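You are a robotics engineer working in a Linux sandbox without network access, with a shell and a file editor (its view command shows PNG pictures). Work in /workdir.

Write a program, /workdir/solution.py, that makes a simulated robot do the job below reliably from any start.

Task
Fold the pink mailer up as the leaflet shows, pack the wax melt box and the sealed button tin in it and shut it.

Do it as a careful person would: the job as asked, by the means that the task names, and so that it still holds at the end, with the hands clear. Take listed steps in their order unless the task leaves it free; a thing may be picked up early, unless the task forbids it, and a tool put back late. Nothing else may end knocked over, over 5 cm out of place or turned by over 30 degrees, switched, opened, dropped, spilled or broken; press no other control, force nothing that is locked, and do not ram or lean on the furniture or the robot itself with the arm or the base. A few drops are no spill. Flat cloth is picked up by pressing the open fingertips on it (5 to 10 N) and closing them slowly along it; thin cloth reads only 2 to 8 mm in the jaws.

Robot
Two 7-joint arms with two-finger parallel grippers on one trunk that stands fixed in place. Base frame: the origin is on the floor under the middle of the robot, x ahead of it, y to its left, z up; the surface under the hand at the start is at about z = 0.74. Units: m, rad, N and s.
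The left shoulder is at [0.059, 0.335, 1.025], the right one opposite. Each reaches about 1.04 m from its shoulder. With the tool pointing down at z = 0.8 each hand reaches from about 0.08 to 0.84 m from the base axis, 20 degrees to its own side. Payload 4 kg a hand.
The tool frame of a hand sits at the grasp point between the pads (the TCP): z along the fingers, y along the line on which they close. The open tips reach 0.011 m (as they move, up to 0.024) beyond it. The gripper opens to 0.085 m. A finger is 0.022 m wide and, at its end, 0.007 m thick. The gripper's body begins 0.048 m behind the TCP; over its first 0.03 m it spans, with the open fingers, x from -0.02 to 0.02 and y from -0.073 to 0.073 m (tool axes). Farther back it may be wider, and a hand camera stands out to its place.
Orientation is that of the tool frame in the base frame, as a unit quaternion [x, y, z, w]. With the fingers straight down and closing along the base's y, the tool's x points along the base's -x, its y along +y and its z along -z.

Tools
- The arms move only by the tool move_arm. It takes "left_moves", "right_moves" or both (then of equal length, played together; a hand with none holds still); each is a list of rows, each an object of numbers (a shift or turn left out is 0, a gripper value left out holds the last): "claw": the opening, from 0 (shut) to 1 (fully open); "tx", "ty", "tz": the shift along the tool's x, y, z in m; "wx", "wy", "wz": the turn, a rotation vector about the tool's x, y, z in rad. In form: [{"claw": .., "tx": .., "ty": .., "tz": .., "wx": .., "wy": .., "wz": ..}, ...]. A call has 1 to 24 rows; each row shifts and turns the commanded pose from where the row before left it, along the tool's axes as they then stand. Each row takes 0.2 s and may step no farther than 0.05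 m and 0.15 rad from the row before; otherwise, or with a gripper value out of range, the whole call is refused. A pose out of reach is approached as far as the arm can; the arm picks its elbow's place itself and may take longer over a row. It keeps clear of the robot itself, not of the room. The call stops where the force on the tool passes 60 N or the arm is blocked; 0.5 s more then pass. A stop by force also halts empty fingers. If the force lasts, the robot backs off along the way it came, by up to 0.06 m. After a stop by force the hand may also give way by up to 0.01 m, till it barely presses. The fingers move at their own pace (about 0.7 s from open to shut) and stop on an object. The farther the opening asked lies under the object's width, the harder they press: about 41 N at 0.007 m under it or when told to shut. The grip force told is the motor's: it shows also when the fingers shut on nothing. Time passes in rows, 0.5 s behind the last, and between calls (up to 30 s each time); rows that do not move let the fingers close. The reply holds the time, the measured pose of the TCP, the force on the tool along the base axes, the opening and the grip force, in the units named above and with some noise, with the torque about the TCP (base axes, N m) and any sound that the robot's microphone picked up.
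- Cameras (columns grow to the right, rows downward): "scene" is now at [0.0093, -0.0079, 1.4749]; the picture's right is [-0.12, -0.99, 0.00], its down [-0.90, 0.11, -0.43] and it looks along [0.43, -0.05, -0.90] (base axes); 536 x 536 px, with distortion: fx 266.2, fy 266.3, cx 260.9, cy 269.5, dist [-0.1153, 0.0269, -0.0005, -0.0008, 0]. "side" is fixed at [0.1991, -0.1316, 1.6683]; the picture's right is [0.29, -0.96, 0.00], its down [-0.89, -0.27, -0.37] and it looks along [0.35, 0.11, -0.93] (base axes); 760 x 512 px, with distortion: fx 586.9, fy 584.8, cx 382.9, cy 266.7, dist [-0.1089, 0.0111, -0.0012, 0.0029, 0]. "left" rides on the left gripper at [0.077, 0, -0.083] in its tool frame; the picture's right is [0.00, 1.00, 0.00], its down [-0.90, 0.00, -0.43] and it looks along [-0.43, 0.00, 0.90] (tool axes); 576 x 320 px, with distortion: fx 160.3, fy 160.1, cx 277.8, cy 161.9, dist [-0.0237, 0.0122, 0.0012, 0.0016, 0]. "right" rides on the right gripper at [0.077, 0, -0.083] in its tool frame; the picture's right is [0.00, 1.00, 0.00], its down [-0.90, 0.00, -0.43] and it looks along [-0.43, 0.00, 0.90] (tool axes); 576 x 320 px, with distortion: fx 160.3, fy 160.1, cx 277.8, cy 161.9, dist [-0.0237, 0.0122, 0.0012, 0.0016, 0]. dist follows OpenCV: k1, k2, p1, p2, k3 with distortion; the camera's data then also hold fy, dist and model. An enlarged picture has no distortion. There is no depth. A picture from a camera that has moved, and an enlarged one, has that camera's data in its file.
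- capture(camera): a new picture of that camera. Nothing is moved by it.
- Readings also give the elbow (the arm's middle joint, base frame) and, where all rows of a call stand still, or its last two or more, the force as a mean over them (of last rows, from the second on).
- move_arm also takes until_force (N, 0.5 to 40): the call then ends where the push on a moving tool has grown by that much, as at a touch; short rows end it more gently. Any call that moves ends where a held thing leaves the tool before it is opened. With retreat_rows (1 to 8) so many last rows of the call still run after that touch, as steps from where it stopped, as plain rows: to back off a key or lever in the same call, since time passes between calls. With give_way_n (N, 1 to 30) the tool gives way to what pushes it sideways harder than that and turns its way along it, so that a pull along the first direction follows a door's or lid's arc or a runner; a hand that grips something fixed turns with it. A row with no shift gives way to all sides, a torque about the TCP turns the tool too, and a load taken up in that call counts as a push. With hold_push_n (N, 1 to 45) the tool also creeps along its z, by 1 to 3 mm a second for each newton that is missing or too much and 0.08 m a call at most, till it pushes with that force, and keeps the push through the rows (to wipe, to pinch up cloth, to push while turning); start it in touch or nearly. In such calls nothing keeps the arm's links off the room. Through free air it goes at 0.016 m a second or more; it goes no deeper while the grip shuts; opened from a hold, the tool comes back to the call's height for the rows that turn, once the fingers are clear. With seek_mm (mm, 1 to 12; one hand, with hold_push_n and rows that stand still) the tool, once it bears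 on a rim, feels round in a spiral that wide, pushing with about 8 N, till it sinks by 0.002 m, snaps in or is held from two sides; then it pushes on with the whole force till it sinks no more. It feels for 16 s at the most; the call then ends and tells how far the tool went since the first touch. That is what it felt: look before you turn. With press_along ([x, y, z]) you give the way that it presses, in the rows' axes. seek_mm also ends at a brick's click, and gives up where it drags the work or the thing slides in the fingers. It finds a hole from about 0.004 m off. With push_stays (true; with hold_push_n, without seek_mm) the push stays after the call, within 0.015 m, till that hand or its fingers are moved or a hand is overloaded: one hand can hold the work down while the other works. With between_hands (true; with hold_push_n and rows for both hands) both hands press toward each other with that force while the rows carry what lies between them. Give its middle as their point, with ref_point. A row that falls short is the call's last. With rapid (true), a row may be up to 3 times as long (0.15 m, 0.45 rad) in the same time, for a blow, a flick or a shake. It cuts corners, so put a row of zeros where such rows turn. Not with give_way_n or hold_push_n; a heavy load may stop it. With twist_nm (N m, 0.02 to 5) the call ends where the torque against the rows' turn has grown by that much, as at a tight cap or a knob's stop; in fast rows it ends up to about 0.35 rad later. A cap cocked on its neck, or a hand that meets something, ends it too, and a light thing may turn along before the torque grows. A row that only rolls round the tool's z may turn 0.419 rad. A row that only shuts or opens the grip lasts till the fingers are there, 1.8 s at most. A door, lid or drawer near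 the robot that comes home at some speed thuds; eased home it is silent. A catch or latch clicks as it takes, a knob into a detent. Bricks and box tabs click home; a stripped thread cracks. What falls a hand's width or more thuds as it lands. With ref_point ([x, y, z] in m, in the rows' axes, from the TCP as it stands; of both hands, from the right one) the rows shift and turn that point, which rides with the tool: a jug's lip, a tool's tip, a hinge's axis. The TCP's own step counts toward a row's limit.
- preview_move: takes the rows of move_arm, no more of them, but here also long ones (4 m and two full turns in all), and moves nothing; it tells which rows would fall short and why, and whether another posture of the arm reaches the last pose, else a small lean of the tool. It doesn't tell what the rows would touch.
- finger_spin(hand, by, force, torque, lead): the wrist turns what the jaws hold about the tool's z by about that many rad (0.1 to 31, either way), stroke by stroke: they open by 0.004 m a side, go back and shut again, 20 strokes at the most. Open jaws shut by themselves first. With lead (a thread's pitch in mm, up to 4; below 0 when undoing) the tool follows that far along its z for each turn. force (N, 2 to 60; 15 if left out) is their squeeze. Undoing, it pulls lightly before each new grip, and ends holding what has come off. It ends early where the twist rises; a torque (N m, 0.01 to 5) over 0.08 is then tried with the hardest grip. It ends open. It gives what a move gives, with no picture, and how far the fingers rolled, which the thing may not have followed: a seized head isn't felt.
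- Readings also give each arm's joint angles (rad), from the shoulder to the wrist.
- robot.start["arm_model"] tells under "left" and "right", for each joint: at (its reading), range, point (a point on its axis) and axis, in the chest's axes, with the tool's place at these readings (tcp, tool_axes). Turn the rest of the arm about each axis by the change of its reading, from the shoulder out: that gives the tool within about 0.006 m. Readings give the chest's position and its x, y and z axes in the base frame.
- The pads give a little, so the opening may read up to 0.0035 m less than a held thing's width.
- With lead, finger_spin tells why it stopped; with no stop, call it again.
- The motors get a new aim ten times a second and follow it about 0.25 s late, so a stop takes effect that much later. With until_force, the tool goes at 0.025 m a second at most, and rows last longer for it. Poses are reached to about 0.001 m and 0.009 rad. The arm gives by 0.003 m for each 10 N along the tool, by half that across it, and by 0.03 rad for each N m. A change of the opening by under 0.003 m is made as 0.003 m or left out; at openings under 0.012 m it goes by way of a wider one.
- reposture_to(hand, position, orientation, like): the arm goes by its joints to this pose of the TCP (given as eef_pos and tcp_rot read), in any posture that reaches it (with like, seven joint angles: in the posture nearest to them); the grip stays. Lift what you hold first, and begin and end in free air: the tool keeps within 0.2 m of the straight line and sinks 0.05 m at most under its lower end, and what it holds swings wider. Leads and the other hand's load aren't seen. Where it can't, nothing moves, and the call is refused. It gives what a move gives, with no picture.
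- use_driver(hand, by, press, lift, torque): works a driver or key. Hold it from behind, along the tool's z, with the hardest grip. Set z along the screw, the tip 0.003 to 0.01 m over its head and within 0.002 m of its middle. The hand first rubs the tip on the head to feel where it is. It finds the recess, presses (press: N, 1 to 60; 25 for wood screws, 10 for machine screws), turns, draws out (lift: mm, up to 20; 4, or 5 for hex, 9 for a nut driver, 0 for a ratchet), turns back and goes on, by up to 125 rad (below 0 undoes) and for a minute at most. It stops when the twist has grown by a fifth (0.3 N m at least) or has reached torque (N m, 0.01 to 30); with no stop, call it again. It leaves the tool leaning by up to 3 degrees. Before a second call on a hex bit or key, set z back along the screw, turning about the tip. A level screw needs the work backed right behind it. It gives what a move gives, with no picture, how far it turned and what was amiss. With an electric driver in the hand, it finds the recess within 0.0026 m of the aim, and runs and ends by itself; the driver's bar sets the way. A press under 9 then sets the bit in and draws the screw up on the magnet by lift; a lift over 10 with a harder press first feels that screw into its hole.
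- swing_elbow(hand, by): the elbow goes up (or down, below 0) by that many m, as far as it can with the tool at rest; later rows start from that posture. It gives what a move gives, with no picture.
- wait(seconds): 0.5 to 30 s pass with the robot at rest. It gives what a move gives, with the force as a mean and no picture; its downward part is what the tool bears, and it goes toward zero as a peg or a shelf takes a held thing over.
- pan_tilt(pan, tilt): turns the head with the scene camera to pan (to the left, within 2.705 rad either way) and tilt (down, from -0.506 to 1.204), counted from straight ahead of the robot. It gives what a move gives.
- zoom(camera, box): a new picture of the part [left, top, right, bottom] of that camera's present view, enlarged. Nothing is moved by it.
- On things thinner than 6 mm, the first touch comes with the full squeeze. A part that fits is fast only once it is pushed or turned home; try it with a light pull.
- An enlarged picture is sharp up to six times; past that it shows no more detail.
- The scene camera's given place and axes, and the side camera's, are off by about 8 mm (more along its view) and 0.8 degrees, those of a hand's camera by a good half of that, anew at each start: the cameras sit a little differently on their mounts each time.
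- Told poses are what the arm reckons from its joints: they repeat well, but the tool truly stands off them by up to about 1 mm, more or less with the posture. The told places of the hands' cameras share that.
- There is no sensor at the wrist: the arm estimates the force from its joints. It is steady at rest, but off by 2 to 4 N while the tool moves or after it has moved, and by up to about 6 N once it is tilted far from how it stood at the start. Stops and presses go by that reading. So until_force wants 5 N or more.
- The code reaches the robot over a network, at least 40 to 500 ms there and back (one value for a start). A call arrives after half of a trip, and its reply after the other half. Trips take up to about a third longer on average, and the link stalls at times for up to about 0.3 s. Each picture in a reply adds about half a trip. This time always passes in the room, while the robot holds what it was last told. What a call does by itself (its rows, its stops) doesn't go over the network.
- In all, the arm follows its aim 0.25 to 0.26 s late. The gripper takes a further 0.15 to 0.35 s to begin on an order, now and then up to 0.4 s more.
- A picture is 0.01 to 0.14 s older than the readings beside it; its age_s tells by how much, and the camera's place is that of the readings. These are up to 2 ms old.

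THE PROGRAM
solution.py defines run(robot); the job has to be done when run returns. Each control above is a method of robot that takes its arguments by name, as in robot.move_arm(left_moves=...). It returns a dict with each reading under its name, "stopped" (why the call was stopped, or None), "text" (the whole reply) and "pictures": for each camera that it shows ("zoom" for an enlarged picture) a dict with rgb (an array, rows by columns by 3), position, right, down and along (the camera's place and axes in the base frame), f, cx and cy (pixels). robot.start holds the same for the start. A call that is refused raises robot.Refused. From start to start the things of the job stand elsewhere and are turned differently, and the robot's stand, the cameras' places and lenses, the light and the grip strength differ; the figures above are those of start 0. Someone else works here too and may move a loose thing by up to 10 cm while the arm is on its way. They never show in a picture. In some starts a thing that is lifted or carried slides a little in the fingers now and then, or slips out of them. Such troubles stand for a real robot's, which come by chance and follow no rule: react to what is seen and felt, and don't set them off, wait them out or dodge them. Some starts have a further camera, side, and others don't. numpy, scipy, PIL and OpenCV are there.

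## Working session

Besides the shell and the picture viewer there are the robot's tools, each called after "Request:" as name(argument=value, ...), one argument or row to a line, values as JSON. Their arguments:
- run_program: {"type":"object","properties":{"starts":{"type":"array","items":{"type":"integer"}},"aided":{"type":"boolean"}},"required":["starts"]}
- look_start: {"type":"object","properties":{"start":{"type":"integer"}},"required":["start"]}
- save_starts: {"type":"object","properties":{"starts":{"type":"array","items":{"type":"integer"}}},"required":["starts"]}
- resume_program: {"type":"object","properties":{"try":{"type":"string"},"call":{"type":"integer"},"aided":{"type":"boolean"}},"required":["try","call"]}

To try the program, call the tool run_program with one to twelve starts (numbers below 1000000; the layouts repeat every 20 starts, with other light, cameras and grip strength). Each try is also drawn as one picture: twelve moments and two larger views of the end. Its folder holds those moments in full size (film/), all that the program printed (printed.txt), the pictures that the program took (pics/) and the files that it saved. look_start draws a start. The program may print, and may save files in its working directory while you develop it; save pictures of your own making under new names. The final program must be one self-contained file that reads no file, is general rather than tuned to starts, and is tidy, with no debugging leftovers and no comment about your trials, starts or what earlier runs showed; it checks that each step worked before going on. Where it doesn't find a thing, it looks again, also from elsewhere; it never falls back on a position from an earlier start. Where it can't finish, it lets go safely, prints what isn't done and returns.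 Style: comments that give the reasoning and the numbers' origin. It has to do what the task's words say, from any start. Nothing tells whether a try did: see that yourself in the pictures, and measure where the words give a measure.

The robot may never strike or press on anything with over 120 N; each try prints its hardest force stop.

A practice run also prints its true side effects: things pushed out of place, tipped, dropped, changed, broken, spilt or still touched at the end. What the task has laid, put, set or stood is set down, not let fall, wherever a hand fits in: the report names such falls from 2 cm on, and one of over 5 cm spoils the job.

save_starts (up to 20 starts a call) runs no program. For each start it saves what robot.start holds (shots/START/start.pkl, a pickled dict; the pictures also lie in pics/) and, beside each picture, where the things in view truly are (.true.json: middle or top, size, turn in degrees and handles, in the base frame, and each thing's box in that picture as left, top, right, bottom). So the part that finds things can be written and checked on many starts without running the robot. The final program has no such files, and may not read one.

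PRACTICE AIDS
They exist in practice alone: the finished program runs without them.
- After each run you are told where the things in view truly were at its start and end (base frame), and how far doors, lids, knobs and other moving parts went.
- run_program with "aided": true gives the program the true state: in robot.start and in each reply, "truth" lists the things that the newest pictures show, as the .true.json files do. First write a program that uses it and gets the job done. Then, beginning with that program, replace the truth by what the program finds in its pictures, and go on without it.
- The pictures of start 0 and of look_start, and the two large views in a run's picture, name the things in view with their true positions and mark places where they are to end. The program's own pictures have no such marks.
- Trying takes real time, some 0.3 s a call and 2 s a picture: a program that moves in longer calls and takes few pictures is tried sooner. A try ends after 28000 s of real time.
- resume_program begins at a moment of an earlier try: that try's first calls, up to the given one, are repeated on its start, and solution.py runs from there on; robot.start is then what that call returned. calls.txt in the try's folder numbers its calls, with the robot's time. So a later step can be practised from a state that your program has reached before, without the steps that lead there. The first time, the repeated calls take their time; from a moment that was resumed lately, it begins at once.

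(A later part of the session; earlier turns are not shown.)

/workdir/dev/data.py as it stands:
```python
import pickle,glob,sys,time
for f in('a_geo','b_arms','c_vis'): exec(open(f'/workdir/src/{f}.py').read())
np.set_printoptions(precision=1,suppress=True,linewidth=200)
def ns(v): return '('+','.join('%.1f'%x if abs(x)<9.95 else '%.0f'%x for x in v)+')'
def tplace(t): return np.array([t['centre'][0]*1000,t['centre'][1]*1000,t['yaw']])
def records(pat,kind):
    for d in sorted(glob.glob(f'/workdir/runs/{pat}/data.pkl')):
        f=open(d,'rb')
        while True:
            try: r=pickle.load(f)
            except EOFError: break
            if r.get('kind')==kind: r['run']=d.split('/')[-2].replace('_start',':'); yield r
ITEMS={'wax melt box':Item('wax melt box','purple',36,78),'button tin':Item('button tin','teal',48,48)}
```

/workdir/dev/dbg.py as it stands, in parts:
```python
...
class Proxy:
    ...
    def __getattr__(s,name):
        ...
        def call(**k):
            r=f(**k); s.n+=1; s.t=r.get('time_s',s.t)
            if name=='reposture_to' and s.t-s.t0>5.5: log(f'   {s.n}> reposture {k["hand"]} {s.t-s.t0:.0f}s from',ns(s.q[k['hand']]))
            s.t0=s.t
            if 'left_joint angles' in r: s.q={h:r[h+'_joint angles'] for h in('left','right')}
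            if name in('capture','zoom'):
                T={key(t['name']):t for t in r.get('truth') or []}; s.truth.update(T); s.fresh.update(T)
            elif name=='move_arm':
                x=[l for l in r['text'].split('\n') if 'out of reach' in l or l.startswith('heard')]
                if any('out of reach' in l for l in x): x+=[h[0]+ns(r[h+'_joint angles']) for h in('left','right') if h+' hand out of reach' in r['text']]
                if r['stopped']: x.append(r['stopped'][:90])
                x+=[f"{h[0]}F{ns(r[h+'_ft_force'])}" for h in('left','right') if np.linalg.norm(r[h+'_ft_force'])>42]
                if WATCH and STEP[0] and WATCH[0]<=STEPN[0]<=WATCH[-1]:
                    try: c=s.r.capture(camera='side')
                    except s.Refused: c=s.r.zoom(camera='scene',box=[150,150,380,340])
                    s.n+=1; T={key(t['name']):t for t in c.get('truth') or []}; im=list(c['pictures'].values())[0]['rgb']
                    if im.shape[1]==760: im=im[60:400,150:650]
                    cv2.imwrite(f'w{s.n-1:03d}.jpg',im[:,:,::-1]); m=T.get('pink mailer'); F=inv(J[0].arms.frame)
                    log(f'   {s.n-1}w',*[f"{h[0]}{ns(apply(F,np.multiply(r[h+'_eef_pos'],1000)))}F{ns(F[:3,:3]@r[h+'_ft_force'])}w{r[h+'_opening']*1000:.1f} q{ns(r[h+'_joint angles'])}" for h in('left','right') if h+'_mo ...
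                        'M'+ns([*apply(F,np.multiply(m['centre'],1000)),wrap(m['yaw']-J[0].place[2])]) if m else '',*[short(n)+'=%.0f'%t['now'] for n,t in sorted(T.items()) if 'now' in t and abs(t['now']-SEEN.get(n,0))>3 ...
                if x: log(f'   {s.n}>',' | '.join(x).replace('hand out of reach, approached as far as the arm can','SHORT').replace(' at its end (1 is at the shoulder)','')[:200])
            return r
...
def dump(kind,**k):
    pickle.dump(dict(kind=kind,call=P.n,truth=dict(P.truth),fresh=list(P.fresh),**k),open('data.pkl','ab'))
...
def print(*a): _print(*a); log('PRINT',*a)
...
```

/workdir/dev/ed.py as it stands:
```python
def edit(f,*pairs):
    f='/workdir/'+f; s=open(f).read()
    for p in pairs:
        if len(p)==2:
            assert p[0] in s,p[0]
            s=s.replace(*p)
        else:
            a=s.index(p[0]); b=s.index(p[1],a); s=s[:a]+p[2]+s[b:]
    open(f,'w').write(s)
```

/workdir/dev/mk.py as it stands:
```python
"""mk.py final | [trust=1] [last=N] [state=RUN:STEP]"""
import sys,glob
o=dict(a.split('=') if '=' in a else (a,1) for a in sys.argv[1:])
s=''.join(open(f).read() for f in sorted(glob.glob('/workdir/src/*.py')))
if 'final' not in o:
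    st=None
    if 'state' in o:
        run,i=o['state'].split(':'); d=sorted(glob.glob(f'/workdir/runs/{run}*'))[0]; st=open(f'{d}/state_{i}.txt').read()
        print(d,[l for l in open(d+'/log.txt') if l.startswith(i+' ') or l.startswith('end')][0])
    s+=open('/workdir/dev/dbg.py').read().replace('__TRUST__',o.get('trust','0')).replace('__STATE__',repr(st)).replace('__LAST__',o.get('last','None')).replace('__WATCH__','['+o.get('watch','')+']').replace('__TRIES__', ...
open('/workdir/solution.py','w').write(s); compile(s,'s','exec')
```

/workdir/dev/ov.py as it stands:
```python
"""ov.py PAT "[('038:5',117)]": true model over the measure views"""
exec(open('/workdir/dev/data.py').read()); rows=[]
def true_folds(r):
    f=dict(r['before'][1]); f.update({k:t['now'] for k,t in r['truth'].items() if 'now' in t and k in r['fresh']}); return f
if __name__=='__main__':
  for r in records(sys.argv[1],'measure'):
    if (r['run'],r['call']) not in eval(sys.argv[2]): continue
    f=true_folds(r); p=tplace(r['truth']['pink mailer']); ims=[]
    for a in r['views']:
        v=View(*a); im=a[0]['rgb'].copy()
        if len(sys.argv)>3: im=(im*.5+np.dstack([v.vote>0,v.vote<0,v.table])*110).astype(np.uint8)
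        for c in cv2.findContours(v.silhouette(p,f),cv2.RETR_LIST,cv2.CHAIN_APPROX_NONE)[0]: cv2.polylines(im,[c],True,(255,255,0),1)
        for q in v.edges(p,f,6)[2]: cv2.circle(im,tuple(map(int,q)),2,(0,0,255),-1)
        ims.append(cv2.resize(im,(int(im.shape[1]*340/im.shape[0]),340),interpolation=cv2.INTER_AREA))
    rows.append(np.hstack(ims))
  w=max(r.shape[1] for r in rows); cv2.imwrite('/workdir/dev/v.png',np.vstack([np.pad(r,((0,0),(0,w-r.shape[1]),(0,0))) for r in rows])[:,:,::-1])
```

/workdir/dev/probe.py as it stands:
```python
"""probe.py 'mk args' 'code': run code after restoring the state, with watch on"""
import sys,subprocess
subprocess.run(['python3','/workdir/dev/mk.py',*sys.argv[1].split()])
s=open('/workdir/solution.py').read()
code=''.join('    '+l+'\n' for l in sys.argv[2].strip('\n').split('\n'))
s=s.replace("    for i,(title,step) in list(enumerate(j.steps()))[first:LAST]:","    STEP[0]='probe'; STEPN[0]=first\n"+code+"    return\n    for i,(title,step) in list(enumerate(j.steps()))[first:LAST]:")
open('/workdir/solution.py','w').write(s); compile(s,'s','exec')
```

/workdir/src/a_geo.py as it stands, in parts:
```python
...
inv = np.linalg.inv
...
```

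```bash
cd /workdir; for d in runs/041*; do echo "== $d"; cat $d/log.txt | cut -c1-170 | head -90; done
```

```text
== runs/041_start0
0 find the mailer and the items @0 0s
   13> reposture right 9s from (-0.1,0.1,0.0,1.8,0.0,1.2,0.2)
   21> reposture left 8s from (-0.1,0.1,0.1,1.8,-0.0,1.2,0.2)
  23 wax true(638,145,-112) z8 err(0.4,-2.0,-0.3)
  23 but true(599,-323,-141) z8 err(1.3,-0.7,0.0)
  bench (455,0.0,-90) front 268 right -416 (7.1,8.1,-5.4,0.6,-0.3,-0.1) (-1.9,1.7,2.8,0.0,0.2,-0.6) (2.8,0.3,-0.4,-0.5,0.2,0.0)
  err (1.4,-1.3,0.6)
1 lay the blank out @23 53s
  24 wax true(638,145,-112) z8 err(0.7,-2.9,0.1)
  24 but true(599,-323,-141) z8 err(1.2,-0.6,0.0)
  25 M(447,-40,-103) err(1.5,-1.3,0.5)  
  25 park 
  27 wax true(638,145,-112) z8 err(0.1,-1.5,0.1)
  29 wax true(638,145,-112) z8 err(0.5,-0.2,-0.0)
  40 wax true(650,200,-150) z8 err(0.7,-3.3,-2.4)
  40 but true(599,-323,-141) z8 err(1.4,-0.5,0.0)
  40 drag (440,0.0,-90)
  42 M(447,-40,-103) err(1.7,-1.4,0.6)  
  47 M(443,-8.6,-93) err(1.0,-1.6,-0.2) MOVED 
  47 drag (440,0.0,-90)
  49 M(443,-8.7,-93) err(1.0,-1.7,-0.2)  
  54 M(441,-2.7,-91) err(0.9,-1.7,-0.0)  
2 fold the front wall @54 99s
  62 M(440,-2.4,-91) err(0.3,-1.4,-0.2) front=1/0  
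  77 M(440,-2.1,-91) err(0.2,-1.1,-0.1) front=73/74  
3 fold the back wall @77 144s
   79> reposture left 8s from (0.1,0.3,0.4,1.6,-0.0,1.6,0.2)
  83 M(441,-2.2,-91) err(0.7,-1.2,0.0)  
  107 M(456,1.0,-90) err(0.9,-1.0,0.6) back=85/83  
4 fold the right ears @107 221s
  122 M(456,1.0,-91) err(0.5,-1.0,0.5) back=81/80 Rbe=95/90 Rfe=86/88  
5 fold the left ears @122 254s
   132> reposture left 11s from (-0.5,0.2,0.1,1.8,-0.5,1.5,-0.8)
  145 M(458,1.3,-91) err(1.0,-0.7,0.4) back=81/80 Lbe=95/88 Lfe=87/90  
6 lock the left wall @145 316s
  147 nudge 
   165> heard: click, click
  172 M(461,1.8,-91) err(1.2,-0.2,0.5) back=88/88 Louter=90/90 lid-28  
7 lock the right wall @172 373s
   182> reposture right 11s from (-0.6,0.2,-0.0,1.8,-0.4,1.4,-0.9)
   197> heard: click, click
  204 M(462,-0.0,-90) err(0.7,-2.0,0.7) back=90/88? Router=91/90  
8 pack the wax melt box @204 448s
   209> reposture left 11s from (-0.5,0.2,0.0,1.8,-0.4,1.5,-0.9)
  212 wax true(650,200,-150) z8 err(0.7,-3.2,4.5)
  213 M(462,0.6,-90) err(0.9,-1.4,0.7)  
  215 wax true(650,200,-150) z8 err(0.5,-1.3,1.1)
  217 wax true(650,200,-150) z8 err(0.3,-1.4,-1.0)
  228 M(461,0.6,-90) err(0.4,-1.4,0.6) lid-28  
  229 wax true(462,22,180) z11 err(1.7,-1.3,0.4)
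  229 push_aside 
  237 M(462,6.0,-91) err(0.7,-2.0,0.5) lid-28  
  238 wax true(463,46,179) z11 err(1.6,-1.1,1.4)
9 pack the button tin @239 516s
  242 but true(599,-323,-141) z8 err(1.5,-0.6,0.0)
  243 M(462,6.1,-91) err(1.2,-1.9,0.5)  
  245 but true(599,-323,-141) z8 err(1.3,-2.2,0.0)
  247 but true(599,-323,-141) z8 err(0.7,-2.4,-0.0)
  258 M(462,6.4,-91) err(1.3,-1.6,0.4) lid-28  
  259 but true(460,-12,-117) z11 err(1.5,-1.1,0.0)
10 crease the flap @260 547s
  264 M(462,6.3,-90) err(0.9,-1.7,0.9) lid-28  
  269 slide (455,0.0,-90)
  274 M(458,0.1,-90) err(1.0,-1.9,0.4) flap=-0/0?  
11 fold the right wing @280 588s
  291 M(457,0.4,-89) err(0.4,-1.6,0.7) flap=60/0? Rwing=121/-0?  
12 fold the left wing @291 615s
   301> reposture left 11s from (-0.6,0.2,-0.1,1.8,-0.4,1.4,-0.9)
  310 M(459,2.1,-89) err(1.2,0.1,-0.3) flap=61/0? Lwing=96/1?  
13 shut the lid @310 670s
   319> reposture right 11s from (-0.6,0.2,0.0,1.8,-0.4,1.5,-0.9)
  334 M(458,0.4,-89) err(0.5,-1.6,-0.4) lid=90/-28? flap=90/0? [Rwing 92]  
end @337 744s
PRINT done
== runs/041_start5
0 find the mailer and the items @0 0s
   13> reposture right 9s from (-0.1,0.1,0.0,1.8,-0.0,1.2,0.2)
   21> reposture left 9s from (-0.1,0.1,0.1,1.8,-0.0,1.2,0.2)
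  23 wax true(513,176,-124) z8 err(0.7,-1.8,1.2)
  23 but true(731,-321,-84) z8 err(-2.4,0.8,-0.0)
  bench (455,0.0,-90) front 220 right -416 (-2.7,-11,3.1,0.8,-0.6,0.1) (0.2,0.7,2.3,0.2,-0.2,0.2) (-0.5,3.1,-12,0.4,-0.0,-0.2)
  err (-0.8,-0.2,-0.1)
1 lay the blank out @23 56s
  24 wax true(513,176,-124) z8 err(0.8,-1.9,1.5)
  24 but true(731,-321,-84) z8 err(-2.1,0.4,0.0)
  25 M(452,-127,-40) err(-0.9,-0.2,-0.1)  
  25 park 
  27 wax true(513,176,-124) z8 err(-0.0,0.7,-0.5)
  29 wax true(513,176,-124) z8 err(-1.2,-0.4,0.0)
  40 wax true(631,220,-150) z8 err(0.6,-2.6,-0.4)
  40 but true(731,-321,-84) z8 err(-2.1,0.4,0.0)
  40 drag (387,-33,-83)
  42 M(452,-127,-40) err(-0.8,-0.2,-0.1)  
  47 M(395,-52,-76) err(-0.4,0.4,-0.1) MOVED 
  47 drag (385,-16,-90)
  49 M(395,-52,-76) err(-0.4,0.4,-0.1)  
  54 M(386,-22,-87) err(0.3,-0.2,-0.4)  
2 fold the front wall @54 112s
  62 M(386,-22,-87) err(-0.5,-0.2,-0.5) front=2/0  
   74> right SHORT: row 4 (row 4: joint 3, 7; short by 0.006 m and 0.0 rad) | r(-2.9,-0.2,-3.1,2.2,-0.0,0.8,3.1)
   75> right SHORT: row 1 (row 1: joint 3, 7; short by 0.004 m and 0.017 rad) | r(-2.9,-0.2,-3.1,2.2,-0.0,0.8,3.1)
   76> right SHORT: row 1 (row 1: joint 3, 7; short by 0.004 m and 0.017 rad) | r(-2.9,-0.2,-3.1,2.2,-0.0,0.8,3.1)
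  80 M(386,-22,-87) err(-0.3,0.3,-0.4) front=75/74  
3 fold the back wall @80 162s
   82> reposture left 9s from (0.2,0.3,0.5,1.6,-0.1,1.6,0.2)
  86 M(386,-22,-87) err(-0.1,-0.2,-0.2)  
   90> right SHORT: row 1 (row 1: joint 3, 7; short by 0.031 m and 0.0 rad) | r(-2.9,-0.2,-3.0,2.1,0.0,0.8,3.1)
   91> right SHORT: row 1 (row 1: joint 3, 7; short by 0.03 m and 0.017 rad) | r(-2.9,-0.1,-3.0,2.1,0.0,0.9,3.1)
   92> right SHORT: row 1 (row 1: joint 3, 7; short by 0.026 m and 0.017 rad) | r(-2.9,-0.1,-3.0,2.1,0.0,0.9,3.1)
   93> right SHORT: row 1 (row 1: joint 3, 7; short by 0.035 m and 0.017 rad) | r(-2.9,-0.1,-3.0,2.1,0.0,0.9,3.1)
PRINT fold the back wall: a pose is out of reach
  93 withdraw 
   100> right SHORT: row 1 (row 1: joint 3, 7; short by 0.007 m and 0.0 rad) | r(-2.9,-0.0,-2.9,1.9,0.1,1.2,3.1)
   101> right SHORT: row 1 (row 1: joint 3, 7; short by 0.007 m and 0.0 rad) | r(-2.9,-0.0,-2.9,1.9,0.1,1.2,3.1)
   102> right SHORT: row 1 (row 1: joint 3, 7; short by 0.013 m and 0.0 rad) | r(-2.9,-0.0,-2.9,1.9,0.1,1.2,3.1)
   103> right SHORT: row 1 (row 1: joint 3, 7; short by 0.017 m and 0.017 rad) | r(-2.9,-0.0,-2.9,1.9,0.1,1.2,3.1)
PRINT backing off: a pose is out of reach
   105> reposture left 11s from (-0.4,0.2,0.1,1.8,-0.4,1.4,-0.9)
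  109 M(388,-20,-89) err(-0.3,-0.1,0.5) [front 74]  
   113> right SHORT: row 1 (row 1: joint 3, 7; short by 0.04 m and 0.0 rad) | r(-2.9,-0.0,-2.9,1.9,0.1,1.2,3.1)
   114> right SHORT: row 1 (row 1: joint 3, 7; short by 0.041 m and 0.0 rad) | r(-2.9,-0.0,-2.9,1.9,0.1,1.2,3.1)
   115> right SHORT: row 1 (row 1: joint 3, 7; short by 0.033 m and 0.017 rad) | r(-2.9,-0.0,-2.9,1.9,0.1,1.2,3.1)
   116> right SHORT: row 1 (row 1: joint 3, 7; short by 0.034 m and 0.017 rad) | r(-2.9,-0.0,-2.9,1.9,0.1,1.2,3.1)
PRINT fold the back wall: a pose is out of reach
  116 withdraw 
   121> right SHORT: row 1 (row 1: joint 7; short by 0.009 m and 0.0 rad) | r(-2.9,-0.0,-2.9,1.9,0.1,1.2,3.1)
   122> right SHORT: row 1 (row 1: joint 3, 7; short by 0.009 m and 0.0 rad) | r(-2.9,-0.0,-2.9,1.9,0.1,1.2,3.1)
   123> right SHORT: row 1 (row 1: joint 7; short by 0.012 m and 0.0 rad) | r(-2.9,-0.0,-2.9,1.9,0.1,1.2,3.1)
   124> right SHORT: row 1 (row 1: joint 3, 7; short by 0.014 m and 0.0 rad) | r(-2.9,-0.0,-2.9,1.9,0.1,1.2,3.1)
PRINT backing off: a pose is out of reach
   126> reposture left 12s from (-0.3,0.2,0.2,1.8,-0.4,1.4,-0.9)
  130 M(390,-17,-90) err(-0.5,-0.9,-0.1) [front 74]  
   134> right SHORT: row 1 (row 1: joint 3, 7; short by 0.031 m and 0.0 rad) | r(-2.9,-0.0,-2.9,1.9,0.1,1.2,3.1)
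   135> right SHORT: row 1 (row 1: joint 1, 3, 7; short by 0.029 m and 0.017 rad) | r(-2.8,-0.0,-2.9,1.9,0.1,1.2,3.1)
   136> right SHORT: row 1 (row 1: joint 1, 3, 7; short by 0.012 m and 0.035 rad) | r(-2.9,-0.1,-2.8,1.9,0.1,1.2,3.1)
   137> right SHORT: row 1 (row 1: joint 1, 3, 7; short by 0.042 m and 0.052 rad) | r(-3.1,-0.0,-3.1,1.9,0.1,1.2,3.1)
PRINT fold the back wall: a pose is out of reach
  137 withdraw 
   142> right SHORT: row 2 (row 2: joint 1, 3, 7; short by 0.006 m and 0.0 rad) | r(-3.1,-0.0,-3.1,1.9,0.1,1.2,3.1)
   143> right SHORT: row 2 (row 2: joint 1, 3, 7; short by 0.008 m and 0.017 rad) | r(-3.1,-0.1,-3.0,1.9,0.1,1.2,3.1)
   144> right SHORT: row 1 (row 1: joint 1, 3, 7; short by 0.006 m and 0.017 rad) | r(-3.1,-0.1,-3.0,1.9,0.1,1.2,3.1)
   145> right SHORT: row 1 (row 1: joint 1, 3, 7; short by 0.008 m and 0.017 rad) | r(-3.1,-0.1,-3.0,1.9,0.1,1.2,3.1)
PRINT backing off: a pose is out of reach
   147> reposture left 11s from (-0.4,0.2,0.2,1.8,-0.4,1.4,-0.9)
  151 M(391,-13,-91) err(-0.9,-1.0,0.5) [front 74]  
   155> right SHORT: row 1 (row 1: joint 1, 3, 7; short by 0.021 m and 0.017 rad) | r(-3.1,-0.1,-3.0,1.9,0.1,1.2,3.1)
   156> right SHORT: row 1 (row 1: joint 1, 3, 7; short by 0.018 m and 0.017 rad) | r(-3.1,-0.1,-3.0,1.9,0.2,1.2,3.1)
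   157> right SHORT: row 1 (row 1: joint 1, 7; short by 0.017 m and 0.017 rad) | r(-3.1,-0.1,-3.0,1.9,0.2,1.2,3.1)
   158> right SHORT: row 1 (row 1: joint 1, 7; short by 0.015 m and 0.017 rad) | r(-3.1,-0.1,-3.0,1.9,0.2,1.2,3.1)
PRINT fold the back wall: a pose is out of reach
  158 withdraw 
   163> right SHORT: row 6 (row 6: joint 1, 7; short by 0.004 m and 0.017 rad) | r(-3.0,-0.1,-3.0,1.9,0.2,1.2,3.1)
   164> right SHORT: row 2 (row 2: joint 1, 7; short by 0.006 m and 0.017 rad) | r(-3.0,-0.1,-3.0,1.8,0.2,1.2,3.1)
   165> right SHORT: row 1 (row 1: joint 1, 7; short by 0.006 m and 0.017 rad) | r(-3.0,-0.1,-3.0,1.8,0.2,1.2,3.1)
   166> right SHORT: row 1 (row 1: joint 1, 7; short by 0.005 m and 0.017 rad) | r(-3.0,-0.1,-3.0,1.8,0.2,1.2,3.1)
PRINT backing off: a pose is out of reach
PRINT Not done: fold the back wall
== runs/041_start9
0 find the mailer and the items @0 0s
   13> reposture right 8s from (-0.1,0.1,0.1,1.8,-0.0,1.2,0.2)
   21> reposture left 8s from (-0.1,0.1,0.1,1.8,-0.0,1.2,0.2)
  23 wax true(608,234,159) z8 err(-0.4,-2.8,-1.2)
  23 but true(584,-243,-40) z8 err(-0.8,-0.7,-0.0)
  bench (455,0.0,-90) front 216 right -320 (-6.0,7.9,14,-0.5,0.5,0.6) (1.4,-1.7,6.4,0.2,-0.4,0.0) (-0.2,6.8,5.1,0.5,0.1,0.6)
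  err (-1.9,-0.1,0.0)
1 lay the blank out @23 45s
  24 wax true(608,234,159) z8 err(-0.7,-2.4,-1.2)
  24 but true(584,-243,-40) z8 err(-0.8,-0.7,-0.0)
  25 M(466,-27,39) err(-1.8,-0.1,0.0)  
  25 park 
  27 but true(584,-243,-40) z8 err(-0.7,0.2,0.0)
  29 but true(584,-243,-40) z8 err(-0.1,0.2,-0.0)
  40 wax true(608,234,159) z8 err(-1.3,-2.5,-1.2)
  40 but true(601,-258,-49) z8 err(-0.6,-0.9,0.0)
  40 drag (429,-52,-6.5)
  42 M(466,-27,39) err(-1.8,-0.2,0.1)  
  47 M(443,-48,4.4) err(-2.5,-0.2,-0.6) MOVED 
  47 drag (403,-46,-43)
  49 M(443,-48,4.4) err(-2.4,-0.1,-0.6)  
  54 M(422,-56,-31) err(-1.4,0.0,-0.1) MOVED 
  54 drag (388,-28,-75)
  56 M(422,-56,-31) err(-1.1,0.1,-0.2)  
  61 M(397,-37,-68) err(-1.5,0.1,-0.2) MOVED 
  61 drag (390,-15,-90)
  63 M(397,-37,-68) err(-1.3,-0.0,-0.1)  
  68 M(392,-19,-85) err(-1.3,-0.2,0.1) MOVED 
  68 drag (390,-15,-90)
  70 M(392,-19,-85) err(-1.2,-0.2,0.1)  
  75 M(390,-16,-88) err(-1.1,0.4,-0.5)  
2 fold the front wall @75 118s
  83 M(390,-17,-89) err(-1.2,-0.6,-0.6) front=1/0  
   86> lF(-2.2,6.6,43)
  98 M(390,-16,-88) err(-1.3,-0.2,-0.5) front=74/74  
3 fold the back wall @98 156s
   100> reposture left 8s from (0.2,0.3,0.4,1.6,-0.1,1.6,0.2)
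  104 M(390,-16,-89) err(-0.8,0.0,-0.6)  
   108> right SHORT: row 1 (row 1: joint 3, 7; short by 0.032 m and 0.0 rad) | r(-2.9,-0.2,-3.0,2.1,-0.0,0.8,3.1)
   109> right SHORT: row 1 (row 1: joint 3, 7; short by 0.03 m and 0.017 rad) | r(-2.9,-0.1,-3.0,2.1,-0.0,0.9,3.1)
   110> right SHORT: row 1 (row 1: joint 3, 7; short by 0.026 m and 0.017 rad) | r(-2.9,-0.1,-3.0,2.1,0.0,0.9,3.1)
   111> right SHORT: row 1 (row 1: joint 3, 7; short by 0.024 m and 0.017 rad) | r(-2.9,-0.1,-3.0,2.1,0.0,0.9,3.1)
PRINT fold the back wall: a pose is out of reach
  111 withdraw 
   118> right SHORT: row 1 (row 1: joint 3, 7; short by 0.007 m and 0.0 rad) | r(-2.9,-0.0,-2.9,1.9,0.0,1.2,3.1)
   119> right SHORT: row 1 (row 1: joint 3, 7; short by 0.008 m and 0.0 rad) | r(-2.9,-0.0,-2.9,1.9,0.0,1.2,3.1)
   120> right SHORT: row 1 (row 1: joint 3, 7; short by 0.013 m and 0.0 rad) | r(-2.9,-0.0,-2.9,1.9,0.1,1.2,3.1)
   121> right SHORT: row 1 (row 1: joint 3, 7; short by 0.01 m and 0.017 rad) | r(-2.9,-0.0,-2.9,1.9,0.1,1.2,3.1)
PRINT backing off: a pose is out of reach
   123> reposture left 12s from (-0.4,0.2,0.1,1.8,-0.4,1.4,-1.0)
  127 M(395,-13,-90) err(-1.4,-0.1,-0.2) [front 74]  
   131> right SHORT: row 1 (row 1: joint 3, 7; short by 0.031 m and 0.017 rad) | r(-2.9,-0.0,-2.9,1.9,0.1,1.2,3.1)
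   132> right SHORT: row 1 (row 1: joint 1, 3, 7; short by 0.032 m and 0.017 rad) | r(-2.9,-0.0,-2.9,1.9,0.1,1.2,3.1)
   133> right SHORT: row 1 (row 1: joint 7; short by 0.033 m and 0.017 rad) | r(-2.9,-0.0,-2.9,1.9,0.1,1.2,3.1)
   134> right SHORT: row 1 (row 1: joint 1, 3, 7; short by 0.033 m and 0.017 rad) | r(-2.9,-0.0,-2.9,1.9,0.1,1.2,3.1)
PRINT fold the back wall: a pose is out of reach
  134 withdraw 
   139> right SHORT: row 1 (row 1: joint 7; short by 0.008 m and 0.0 rad) | r(-2.9,-0.0,-2.9,1.9,0.1,1.2,3.1)
   140> right SHORT: row 1 (row 1: joint 1, 3, 7; short by 0.009 m and 0.0 rad) | r(-2.9,-0.0,-2.9,1.9,0.1,1.2,3.1)
   141> right SHORT: row 3 (row 3: joint 1, 3, 7; short by 0.013 m and 0.035 rad) | r(-2.9,-0.1,-2.9,1.9,0.1,1.2,3.1)
   142> right SHORT: row 1 (row 1: joint 1, 3, 7; short by 0.014 m and 0.017 rad) | r(-3.1,-0.0,-3.1,1.9,0.1,1.2,3.1)
PRINT backing off: a pose is out of reach
   144> reposture left 11s from (-0.4,0.2,0.2,1.8,-0.4,1.4,-0.9)
  148 M(396,-10,-92) err(-0.5,-0.3,-0.8) [front 74]  
   152> right SHORT: row 1 (row 1: joint 1, 3, 7; short by 0.04 m and 0.0 rad) | r(-3.1,-0.0,-3.1,1.9,0.1,1.2,3.1)
   153> right SHORT: row 1 (row 1: joint 1, 3, 7; short by 0.036 m and 0.017 rad) | r(-3.1,-0.1,-3.0,1.9,0.1,1.2,3.1)
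   154> right SHORT: row 1 (row 1: joint 1, 3, 7; short by 0.033 m and 0.017 rad) | r(-3.1,-0.1,-3.0,1.9,0.1,1.2,3.1)
   155> right SHORT: row 1 (row 1: joint 1, 3, 7; short by 0.03 m and 0.035 rad) | r(-3.1,-0.1,-3.0,1.9,0.1,1.2,3.1)
PRINT fold the back wall: a pose is out of reach
  155 withdraw 
   160> right SHORT: row 3 (row 3: joint 1, 3, 7; short by 0.006 m and 0.017 rad) | r(-3.1,-0.1,-3.0,1.9,0.1,1.2,3.1)
   161> right SHORT: row 2 (row 2: joint 1, 3, 7; short by 0.006 m and 0.017 rad) | r(-3.1,-0.1,-3.0,1.9,0.1,1.2,3.1)
   162> right SHORT: row 2 (row 2: joint 1, 7; short by 0.01 m and 0.017 rad) | r(-3.1,-0.1,-3.0,1.9,0.2,1.2,3.1)
   163> right SHORT: row 1 (row 1: joint 1, 7; short by 0.015 m and 0.017 rad) | r(-3.1,-0.1,-3.0,1.9,0.2,1.2,3.1)
PRINT backing off: a pose is out of reach
  166 M(398,-7.6,-93) err(-0.4,-0.6,-0.3) [front 74]  
   170> right SHORT: row 1 (row 1: joint 1, 7; short by 0.009 m and 0.017 rad) | r(-3.1,-0.1,-3.0,1.9,0.2,1.2,3.1)
   171> right SHORT: row 1 (row 1: joint 1, 7; short by 0.007 m and 0.017 rad) | r(-3.1,-0.1,-3.0,1.8,0.2,1.2,3.1)
   172> right SHORT: row 1 (row 1: joint 1, 7; short by 0.006 m and 0.017 rad) | r(-3.1,-0.1,-3.0,1.8,0.2,1.2,3.1)
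   173> right SHORT: row 1 (row 1: joint 1, 7; short by 0.004 m and 0.017 rad) | r(-3.0,-0.1,-3.0,1.9,0.2,1.2,3.1)
PRINT fold the back wall: a pose is out of reach
  173 withdraw 
   179> reposture left 12s from (-0.3,0.2,0.2,1.8,-0.4,1.4,-0.9)
PRINT Not done: fold the back wall
```

View /workdir/runs/041_start0/film.png

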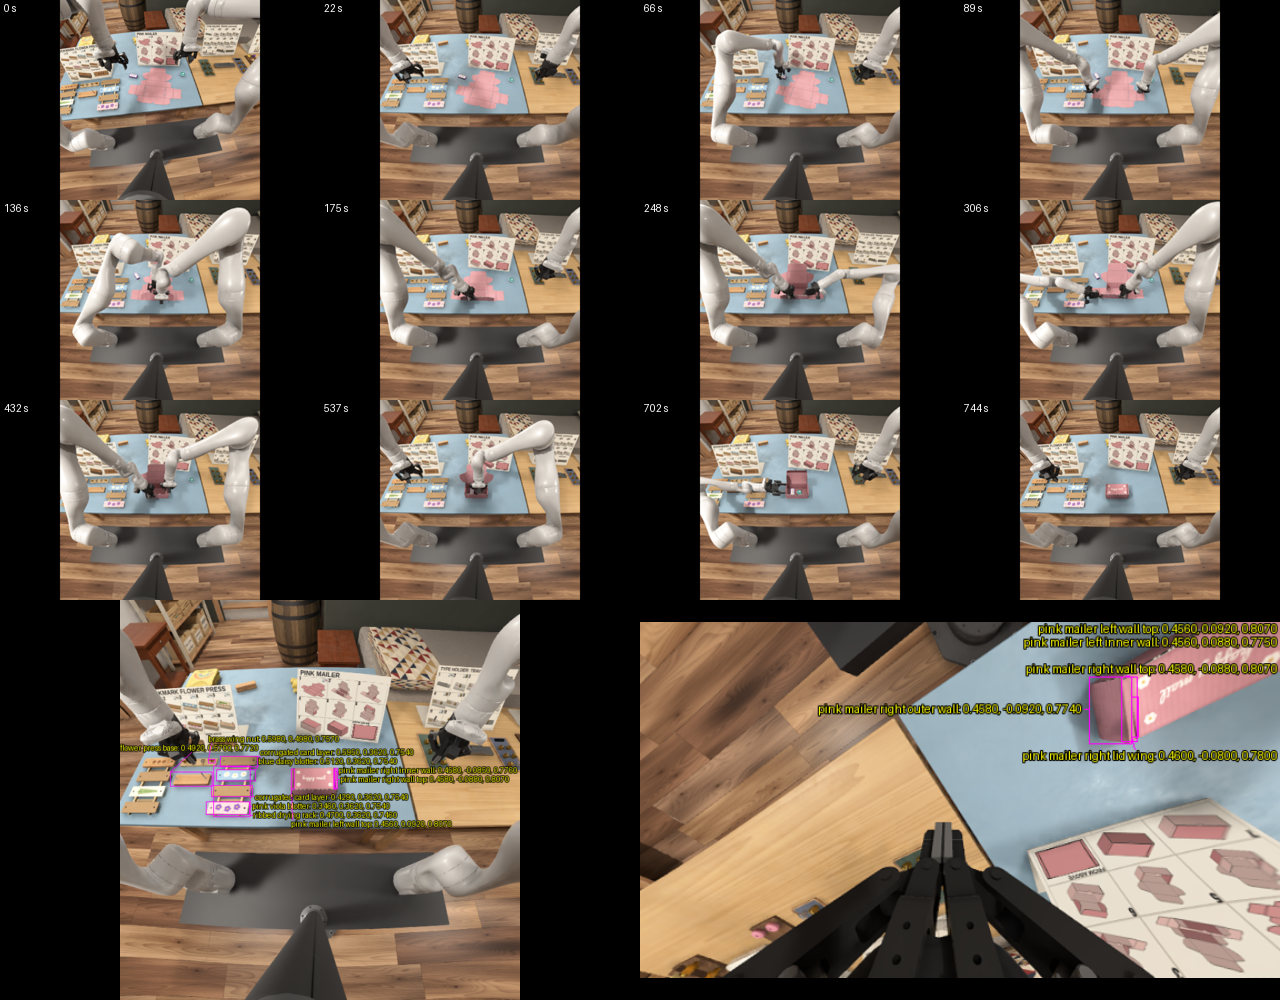

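```bash
cd /workdir && python3 dev/ov.py '041_start0' "[('041:0',291),('041:0',310),('041:0',334)]" && echo ok
```

```text
ok
```

View /workdir/dev/v.png

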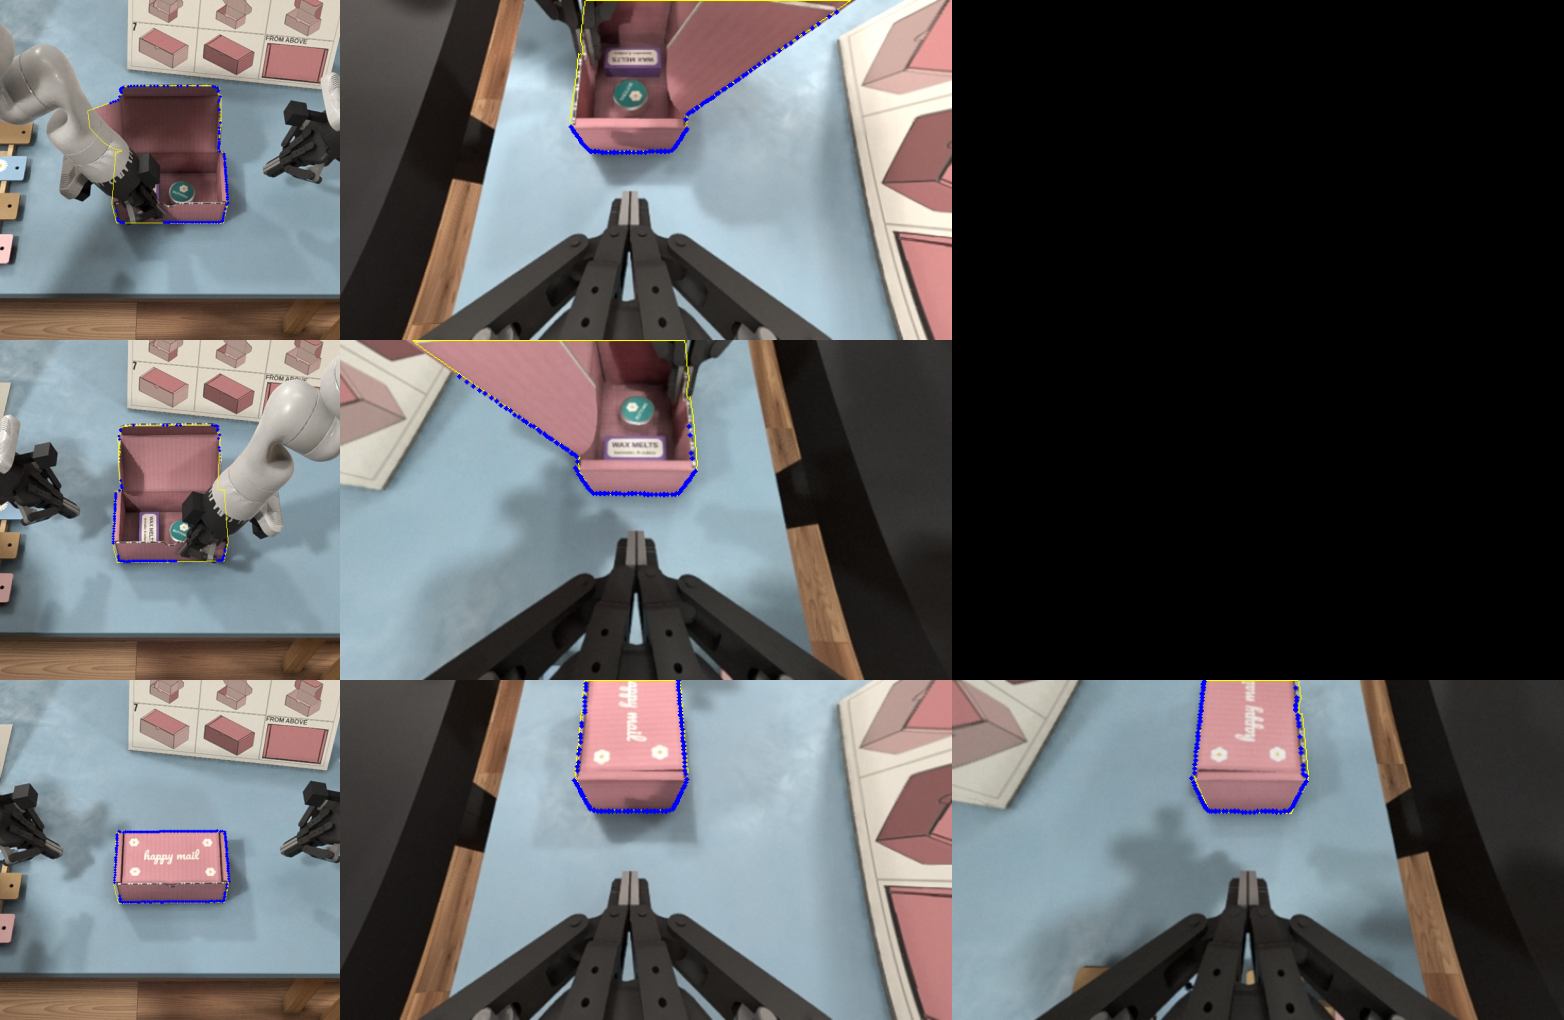

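```bash
cd /workdir && python3 - <<'E'
exec(open('/workdir/dev/ed.py').read())
edit('dev/dbg.py',("""            if 'left_joint angles' in r: s.q=""","""            if name=='move_arm': pickle.dump(dict(kind='move',call=s.n,step=STEPN[0],args=k,q0=s.q,q1={h:r[h+'_joint angles'] for h in('left','right')},stop=r['stopped'],short='out of reach' in r['text'],t=s.t,F={h:r[h+'_ft_force'] for h in('left','right')},w={h:r[h+'_opening'] for h in('left','right')}),open('data.pkl','ab'))
            if 'left_joint angles' in r: s.q="""))
E
python3 dev/probe.py "trust=1" "
a=j.arms; rng=np.random.default_rng(1)
for rep in range(5):
    for side in HAND:
        a.note(P.reposture_to(hand=HAND[side],position=[.4,-.36*side,1.03],orientation=Rotation.from_matrix((frame(BENCH)@mirror(AWAY,side))[:3,:3]).as_quat().tolist(),like=[-.7,[.4,.8,.8,1.1,.6][rep],[-1,-1.4,-1.4,-1.7,-1.2][rep],1.8,.6,1.2,2]))
        a.command[side]=a.measured(side)
    log(ns(a.reading['right_joint angles']),a.reading['right_elbow'])
    for k in range(5):
        goal={s:to_chart(a.frame@mirror(tips([rng.uniform(130,260),rng.uniform(-150,20),rng.uniform(130,220)],down(rng.uniform(0,270),rng.choice([0,25,50,80]))),s),s) for s in HAND}
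        st={s:to_chart(a.command[s],s) for s in HAND}
        try:
            for u in(1/3,2/3,1): a.go({s:inv(a.frame)@from_chart(st[s]+u*(goal[s]-st[s])) for s in HAND})
        except Failed: break
    a.go({s:a.aim(s) for s in HAND},dwell=10)
"
```

```text
(no output)
```

Request:
run_program(
  starts=[0],
)

```text
start 0: the program ran to its end; ended at 241 s after 90 calls; force stops 0; side effects: none; picture: runs/042_start0/film.png
truly, at the start (base frame, m): pink mailer middle [0.445, -0.039, 0.741], turned -104.0 degrees; wax melt box middle [0.638, 0.145, 0.748], turned -112.0 degrees; pink mailer inside top [0.449, -0.04, 0.743], turned -104.0 degrees; sealed button tin middle [0.599, -0.323, 0.748], turned -141.0 degrees; pink mailer right back ear middle [0.5, -0.168, 0.741], turned to 0.0 degrees (shut 90.0, open 0.0); pink mailer right inner wall middle [0.399, -0.231, 0.741], turned to 0.0 degrees (shut 90.0, open 0.0); pink mailer right wall top middle [0.407, -0.196, 0.741], turned to 0.0 degrees (shut 90.0, open 0.0); pink mailer right outer wall middle [0.416, -0.161, 0.741], turned to -0.0 degrees (shut 90.0, open 0.0); pink mailer right lid wing middle [0.584, -0.181, 0.741], turned to 0.0 degrees (shut 90.0, open 0.0); pink mailer right front ear middle [0.338, -0.129, 0.741], turned to -0.0 degrees (shut 90.0, open 0.0); pink mailer back wall middle [0.528, -0.059, 0.741], turned to -0.0 degrees (shut 90.0, open 0.0); pink mailer left inner wall middle [0.492, 0.153, 0.741], turned to 0.0 degrees (shut 90.0, open 0.0); pink mailer left wall top middle [0.484, 0.118, 0.741], turned to 0.0 degrees (shut 90.0, open 0.0); pink mailer left front ear middle [0.391, 0.091, 0.741], turned to -0.0 degrees (shut 90.0, open 0.0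); pink mailer lid middle [0.609, -0.079, 0.741], turned to -0.0 degrees (shut 90.0, open 0.0); pink mailer left outer wall middle [0.475, 0.084, 0.741], turned to -0.0 degrees (shut 90.0, open 0.0)
truly, at the end (base frame, m): pink mailer middle [0.445, -0.039, 0.741], turned -104.0 degrees; wax melt box middle [0.638, 0.145, 0.748], turned -112.0 degrees; pink mailer inside top [0.449, -0.04, 0.743], turned -104.0 degrees; sealed button tin middle [0.599, -0.323, 0.748], turned -141.0 degrees; pink mailer right front ear middle [0.338, -0.129, 0.741], turned to -0.0 degrees (shut 90.0, open 0.0); pink viola blotter middle [0.346, 0.362, 0.754], turned -90.0 degrees; pink mailer right outer wall middle [0.416, -0.161, 0.741], turned to -0.0 degrees (shut 90.0, open 0.0); pink mailer right wall top middle [0.407, -0.196, 0.741], turned to 0.0 degrees (shut 90.0, open 0.0); pink mailer right inner wall middle [0.399, -0.231, 0.741], turned to 0.0 degrees (shut 90.0, open 0.0); corrugated card layer middle [0.429, 0.362, 0.754], turned -90.0 degrees; pink mailer front wall middle [0.363, -0.019, 0.741], turned to 0.0 degrees (shut 90.0, open 0.0); pink mailer right back ear middle [0.5, -0.168, 0.741], turned to 0.0 degrees (shut 90.0, open 0.0); ribbed drying rack middle [0.47, 0.362, 0.746], turned -90.0 degrees; pink mailer left front ear middle [0.391, 0.091, 0.741], turned to -0.0 degrees (shut 90.0, open 0.0); pink mailer left inner wall middle [0.492, 0.153, 0.741], turned to 0.0 degrees (shut 90.0, open 0.0); blue daisy blotter middle [0.512, 0.362, 0.754], turned -90.0 degrees
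truly, parts that move: pink mailer right back ear turns from 90 (shut) to 0 (open) degrees: 0 at the start, 0 to 0 on the way, 0 at the end; pink mailer right inner wall turns from 90 (shut) to 0 (open) degrees: 0 at the start, 0 to 0 on the way, 0 at the end; pink mailer right wall top turns from 90 (shut) to 0 (open) degrees: 0 at the start, 0 to 0 on the way, 0 at the end; pink mailer right outer wall turns from 90 (shut) to 0 (open) degrees: -0 at the start, -0 to -0 on the way, -0 at the end; pink mailer right lid wing turns from 90 (shut) to 0 (open) degrees: 0 at the start, 0 to 0 on the way, 0 at the end; pink mailer right front ear turns from 90 (shut) to 0 (open) degrees: -0 at the start, -0 to -0 on the way, -0 at the end; pink mailer back wall turns from 90 (shut) to 0 (open) degrees: -0 at the start, -0 to -0 on the way, -0 at the end; pink mailer left inner wall turns from 90 (shut) to 0 (open) degrees: 0 at the start, 0 to 0 on the way, 0 at the end
```

```bash
cd /workdir && cat runs/042_start0/log.txt | cut -c1-150 | head -20; cat > dev/ctl.py <<'E'
exec(open('/workdir/dev/data.py').read()); sys.path.insert(0,'/workdir/dev'); from ik import Arm
ARM={h:Arm(h) for h in('left','right')}; LIM=ARM['right'].lim
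REST=np.array([-.4,.48,-.92,1.54,.39,1.31,2.58])
def step(arm,q,p,R,par,n=4):
    W=np.exp(par[:7]); 
    for it in range(n):
        p0,R0,A,Pp=arm.fk(q); e=np.r_[p-p0,.3*Rotation.from_matrix(R@R0.T).as_rotvec()]; J=np.vstack([np.cross(A,p0-Pp).T,.3*A.T])
        Ji=(W[:,None]*J.T)@np.linalg.inv((J*W)@J.T+1e-4*np.eye(6)); u=(q-LIM.mean(1))/(np.ptp(LIM,axis=1)/2)
        g=(-par[7]*u-par[8]*u**7+par[9]*(REST-q))*(it<2)/2
        q=np.clip(q+np.clip(Ji@e+(np.eye(7)-Ji@J)@g,-.3,.3),LIM[:,0],LIM[:,1])
    return q,np.linalg.norm(e)
def predict(h,q,rows,par,trace=None):
    arm=ARM[h]; q=np.array(q); p,R,_,_=arm.fk(q)
    for r in rows:
        p=p+R@[r['tx'],r['ty'],r['tz']]; R=R@Rotation.from_rotvec([r['wx'],r['wy'],r['wz']]).as_matrix(); q,e=step(arm,q,p,R,par,3)
    return q
if __name__=='__main__':
    D=[(h,r['q0'][h],r['args'][h+'_moves'],np.array(r['q1'][h])) for r in records(sys.argv[1],'move') if not r['short'] and not r['stop'] for h in ARM if h+'_moves' in r['args']]
    print(len(D)); np.set_printoptions(precision=3)
    for d in D:
        if all(abs(v)<1e-6 for r in d[2] for v in r.values()): print('rest',np.array(d[1]),d[3]-d[1])
    D=D[::2]
    f=lambda par:np.concatenate([predict(*d[:3],np.r_[0,par])-d[3] for d in D])
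    x=np.zeros(9); e=f(x); print('minnorm',np.sqrt(np.mean(e**2)),np.median(np.abs(e)))
    s=least_squares(f,x,loss='soft_l1',f_scale=.03,max_nfev=8,diff_step=None); e=s.fun; print(s.x,np.sqrt(np.mean(e**2)),np.median(np.abs(e)))
E
time python3 dev/ctl.py '042*'
```

```text
(-1.0,0.3,-1.2,1.8,0.3,1.3,2.4) [0.106, -0.4292, 1.4309]
   19> reposture right 11s from (-0.1,0.3,-0.3,2.1,-0.5,0.8,-1.1)
(-1.1,0.4,-1.4,1.8,0.4,1.3,2.2) [0.12, -0.4819, 1.4132]
   38> reposture left 9s from (-0.2,0.2,-0.6,2.1,0.1,0.9,-0.5)
(-1.1,0.4,-1.4,1.8,0.4,1.3,2.2) [0.1193, -0.4771, 1.415]
(-1.1,0.7,-1.7,1.8,0.7,1.5,1.9) [0.169, -0.5711, 1.352]
   73> reposture right 6s from (-1.0,0.9,-1.2,2.1,-0.1,0.7,0.4)
   74> reposture left 7s from (-0.9,0.6,-1.1,2.1,-0.5,0.7,0.1)
(-1.1,0.4,-1.4,1.8,0.4,1.3,2.2) [0.12, -0.4821, 1.4129]
160
rest [-1.213  1.089 -1.325  2.018  0.223  0.812  2.304] [ 0.002 -0.002  0.     0.     0.     0.    -0.002]
rest [-0.059  0.288 -0.267  2.051 -0.506  0.794 -1.121] [-0.002  0.     0.     0.002  0.     0.     0.004]
rest [-0.213  0.162 -0.6    2.142  0.115  0.871 -0.538] [-0.002  0.     0.     0.     0.     0.     0.002]
rest [-0.689  0.689 -1.159  1.962  0.321  0.73   1.799] [ 0.001  0.     0.    -0.002  0.     0.001  0.002]
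rest [-0.827  0.75  -1.321  1.775  0.38   0.991  1.62 ] [-0.002  0.     0.     0.002 -0.001 -0.001 -0.002]
rest [-0.956  0.691 -0.99   2.325 -0.627  0.552  0.539] [0.001 0.    0.    0.    0.    0.    0.   ]
rest [-0.939  0.621 -1.103  2.114 -0.494  0.724  0.087] [-0.002  0.    -0.002  0.     0.     0.     0.002]
rest [-1.025  0.895 -1.169  2.066 -0.12   0.656  0.358] [0. 0. 0. 0. 0. 0. 0.]
rest [-0.323  0.115 -0.649  2.145  0.093  0.895 -1.265] [-0.003  0.     0.     0.002 -0.002  0.     0.003]
rest [-1.072  0.702 -1.236  2.302 -0.419  0.546  1.417] [0.002 0.    0.    0.    0.    0.    0.   ]
minnorm 0.005172876196038595 0.002619174283940706
[-0.123 -0.135  7.416 -0.111 -0.082 -0.12  -0.     0.004  0.   ] 0.004689513030217431 0.002426149619409179
real	0m31.988s
user	0m31.884s
sys	0m0.083s
```

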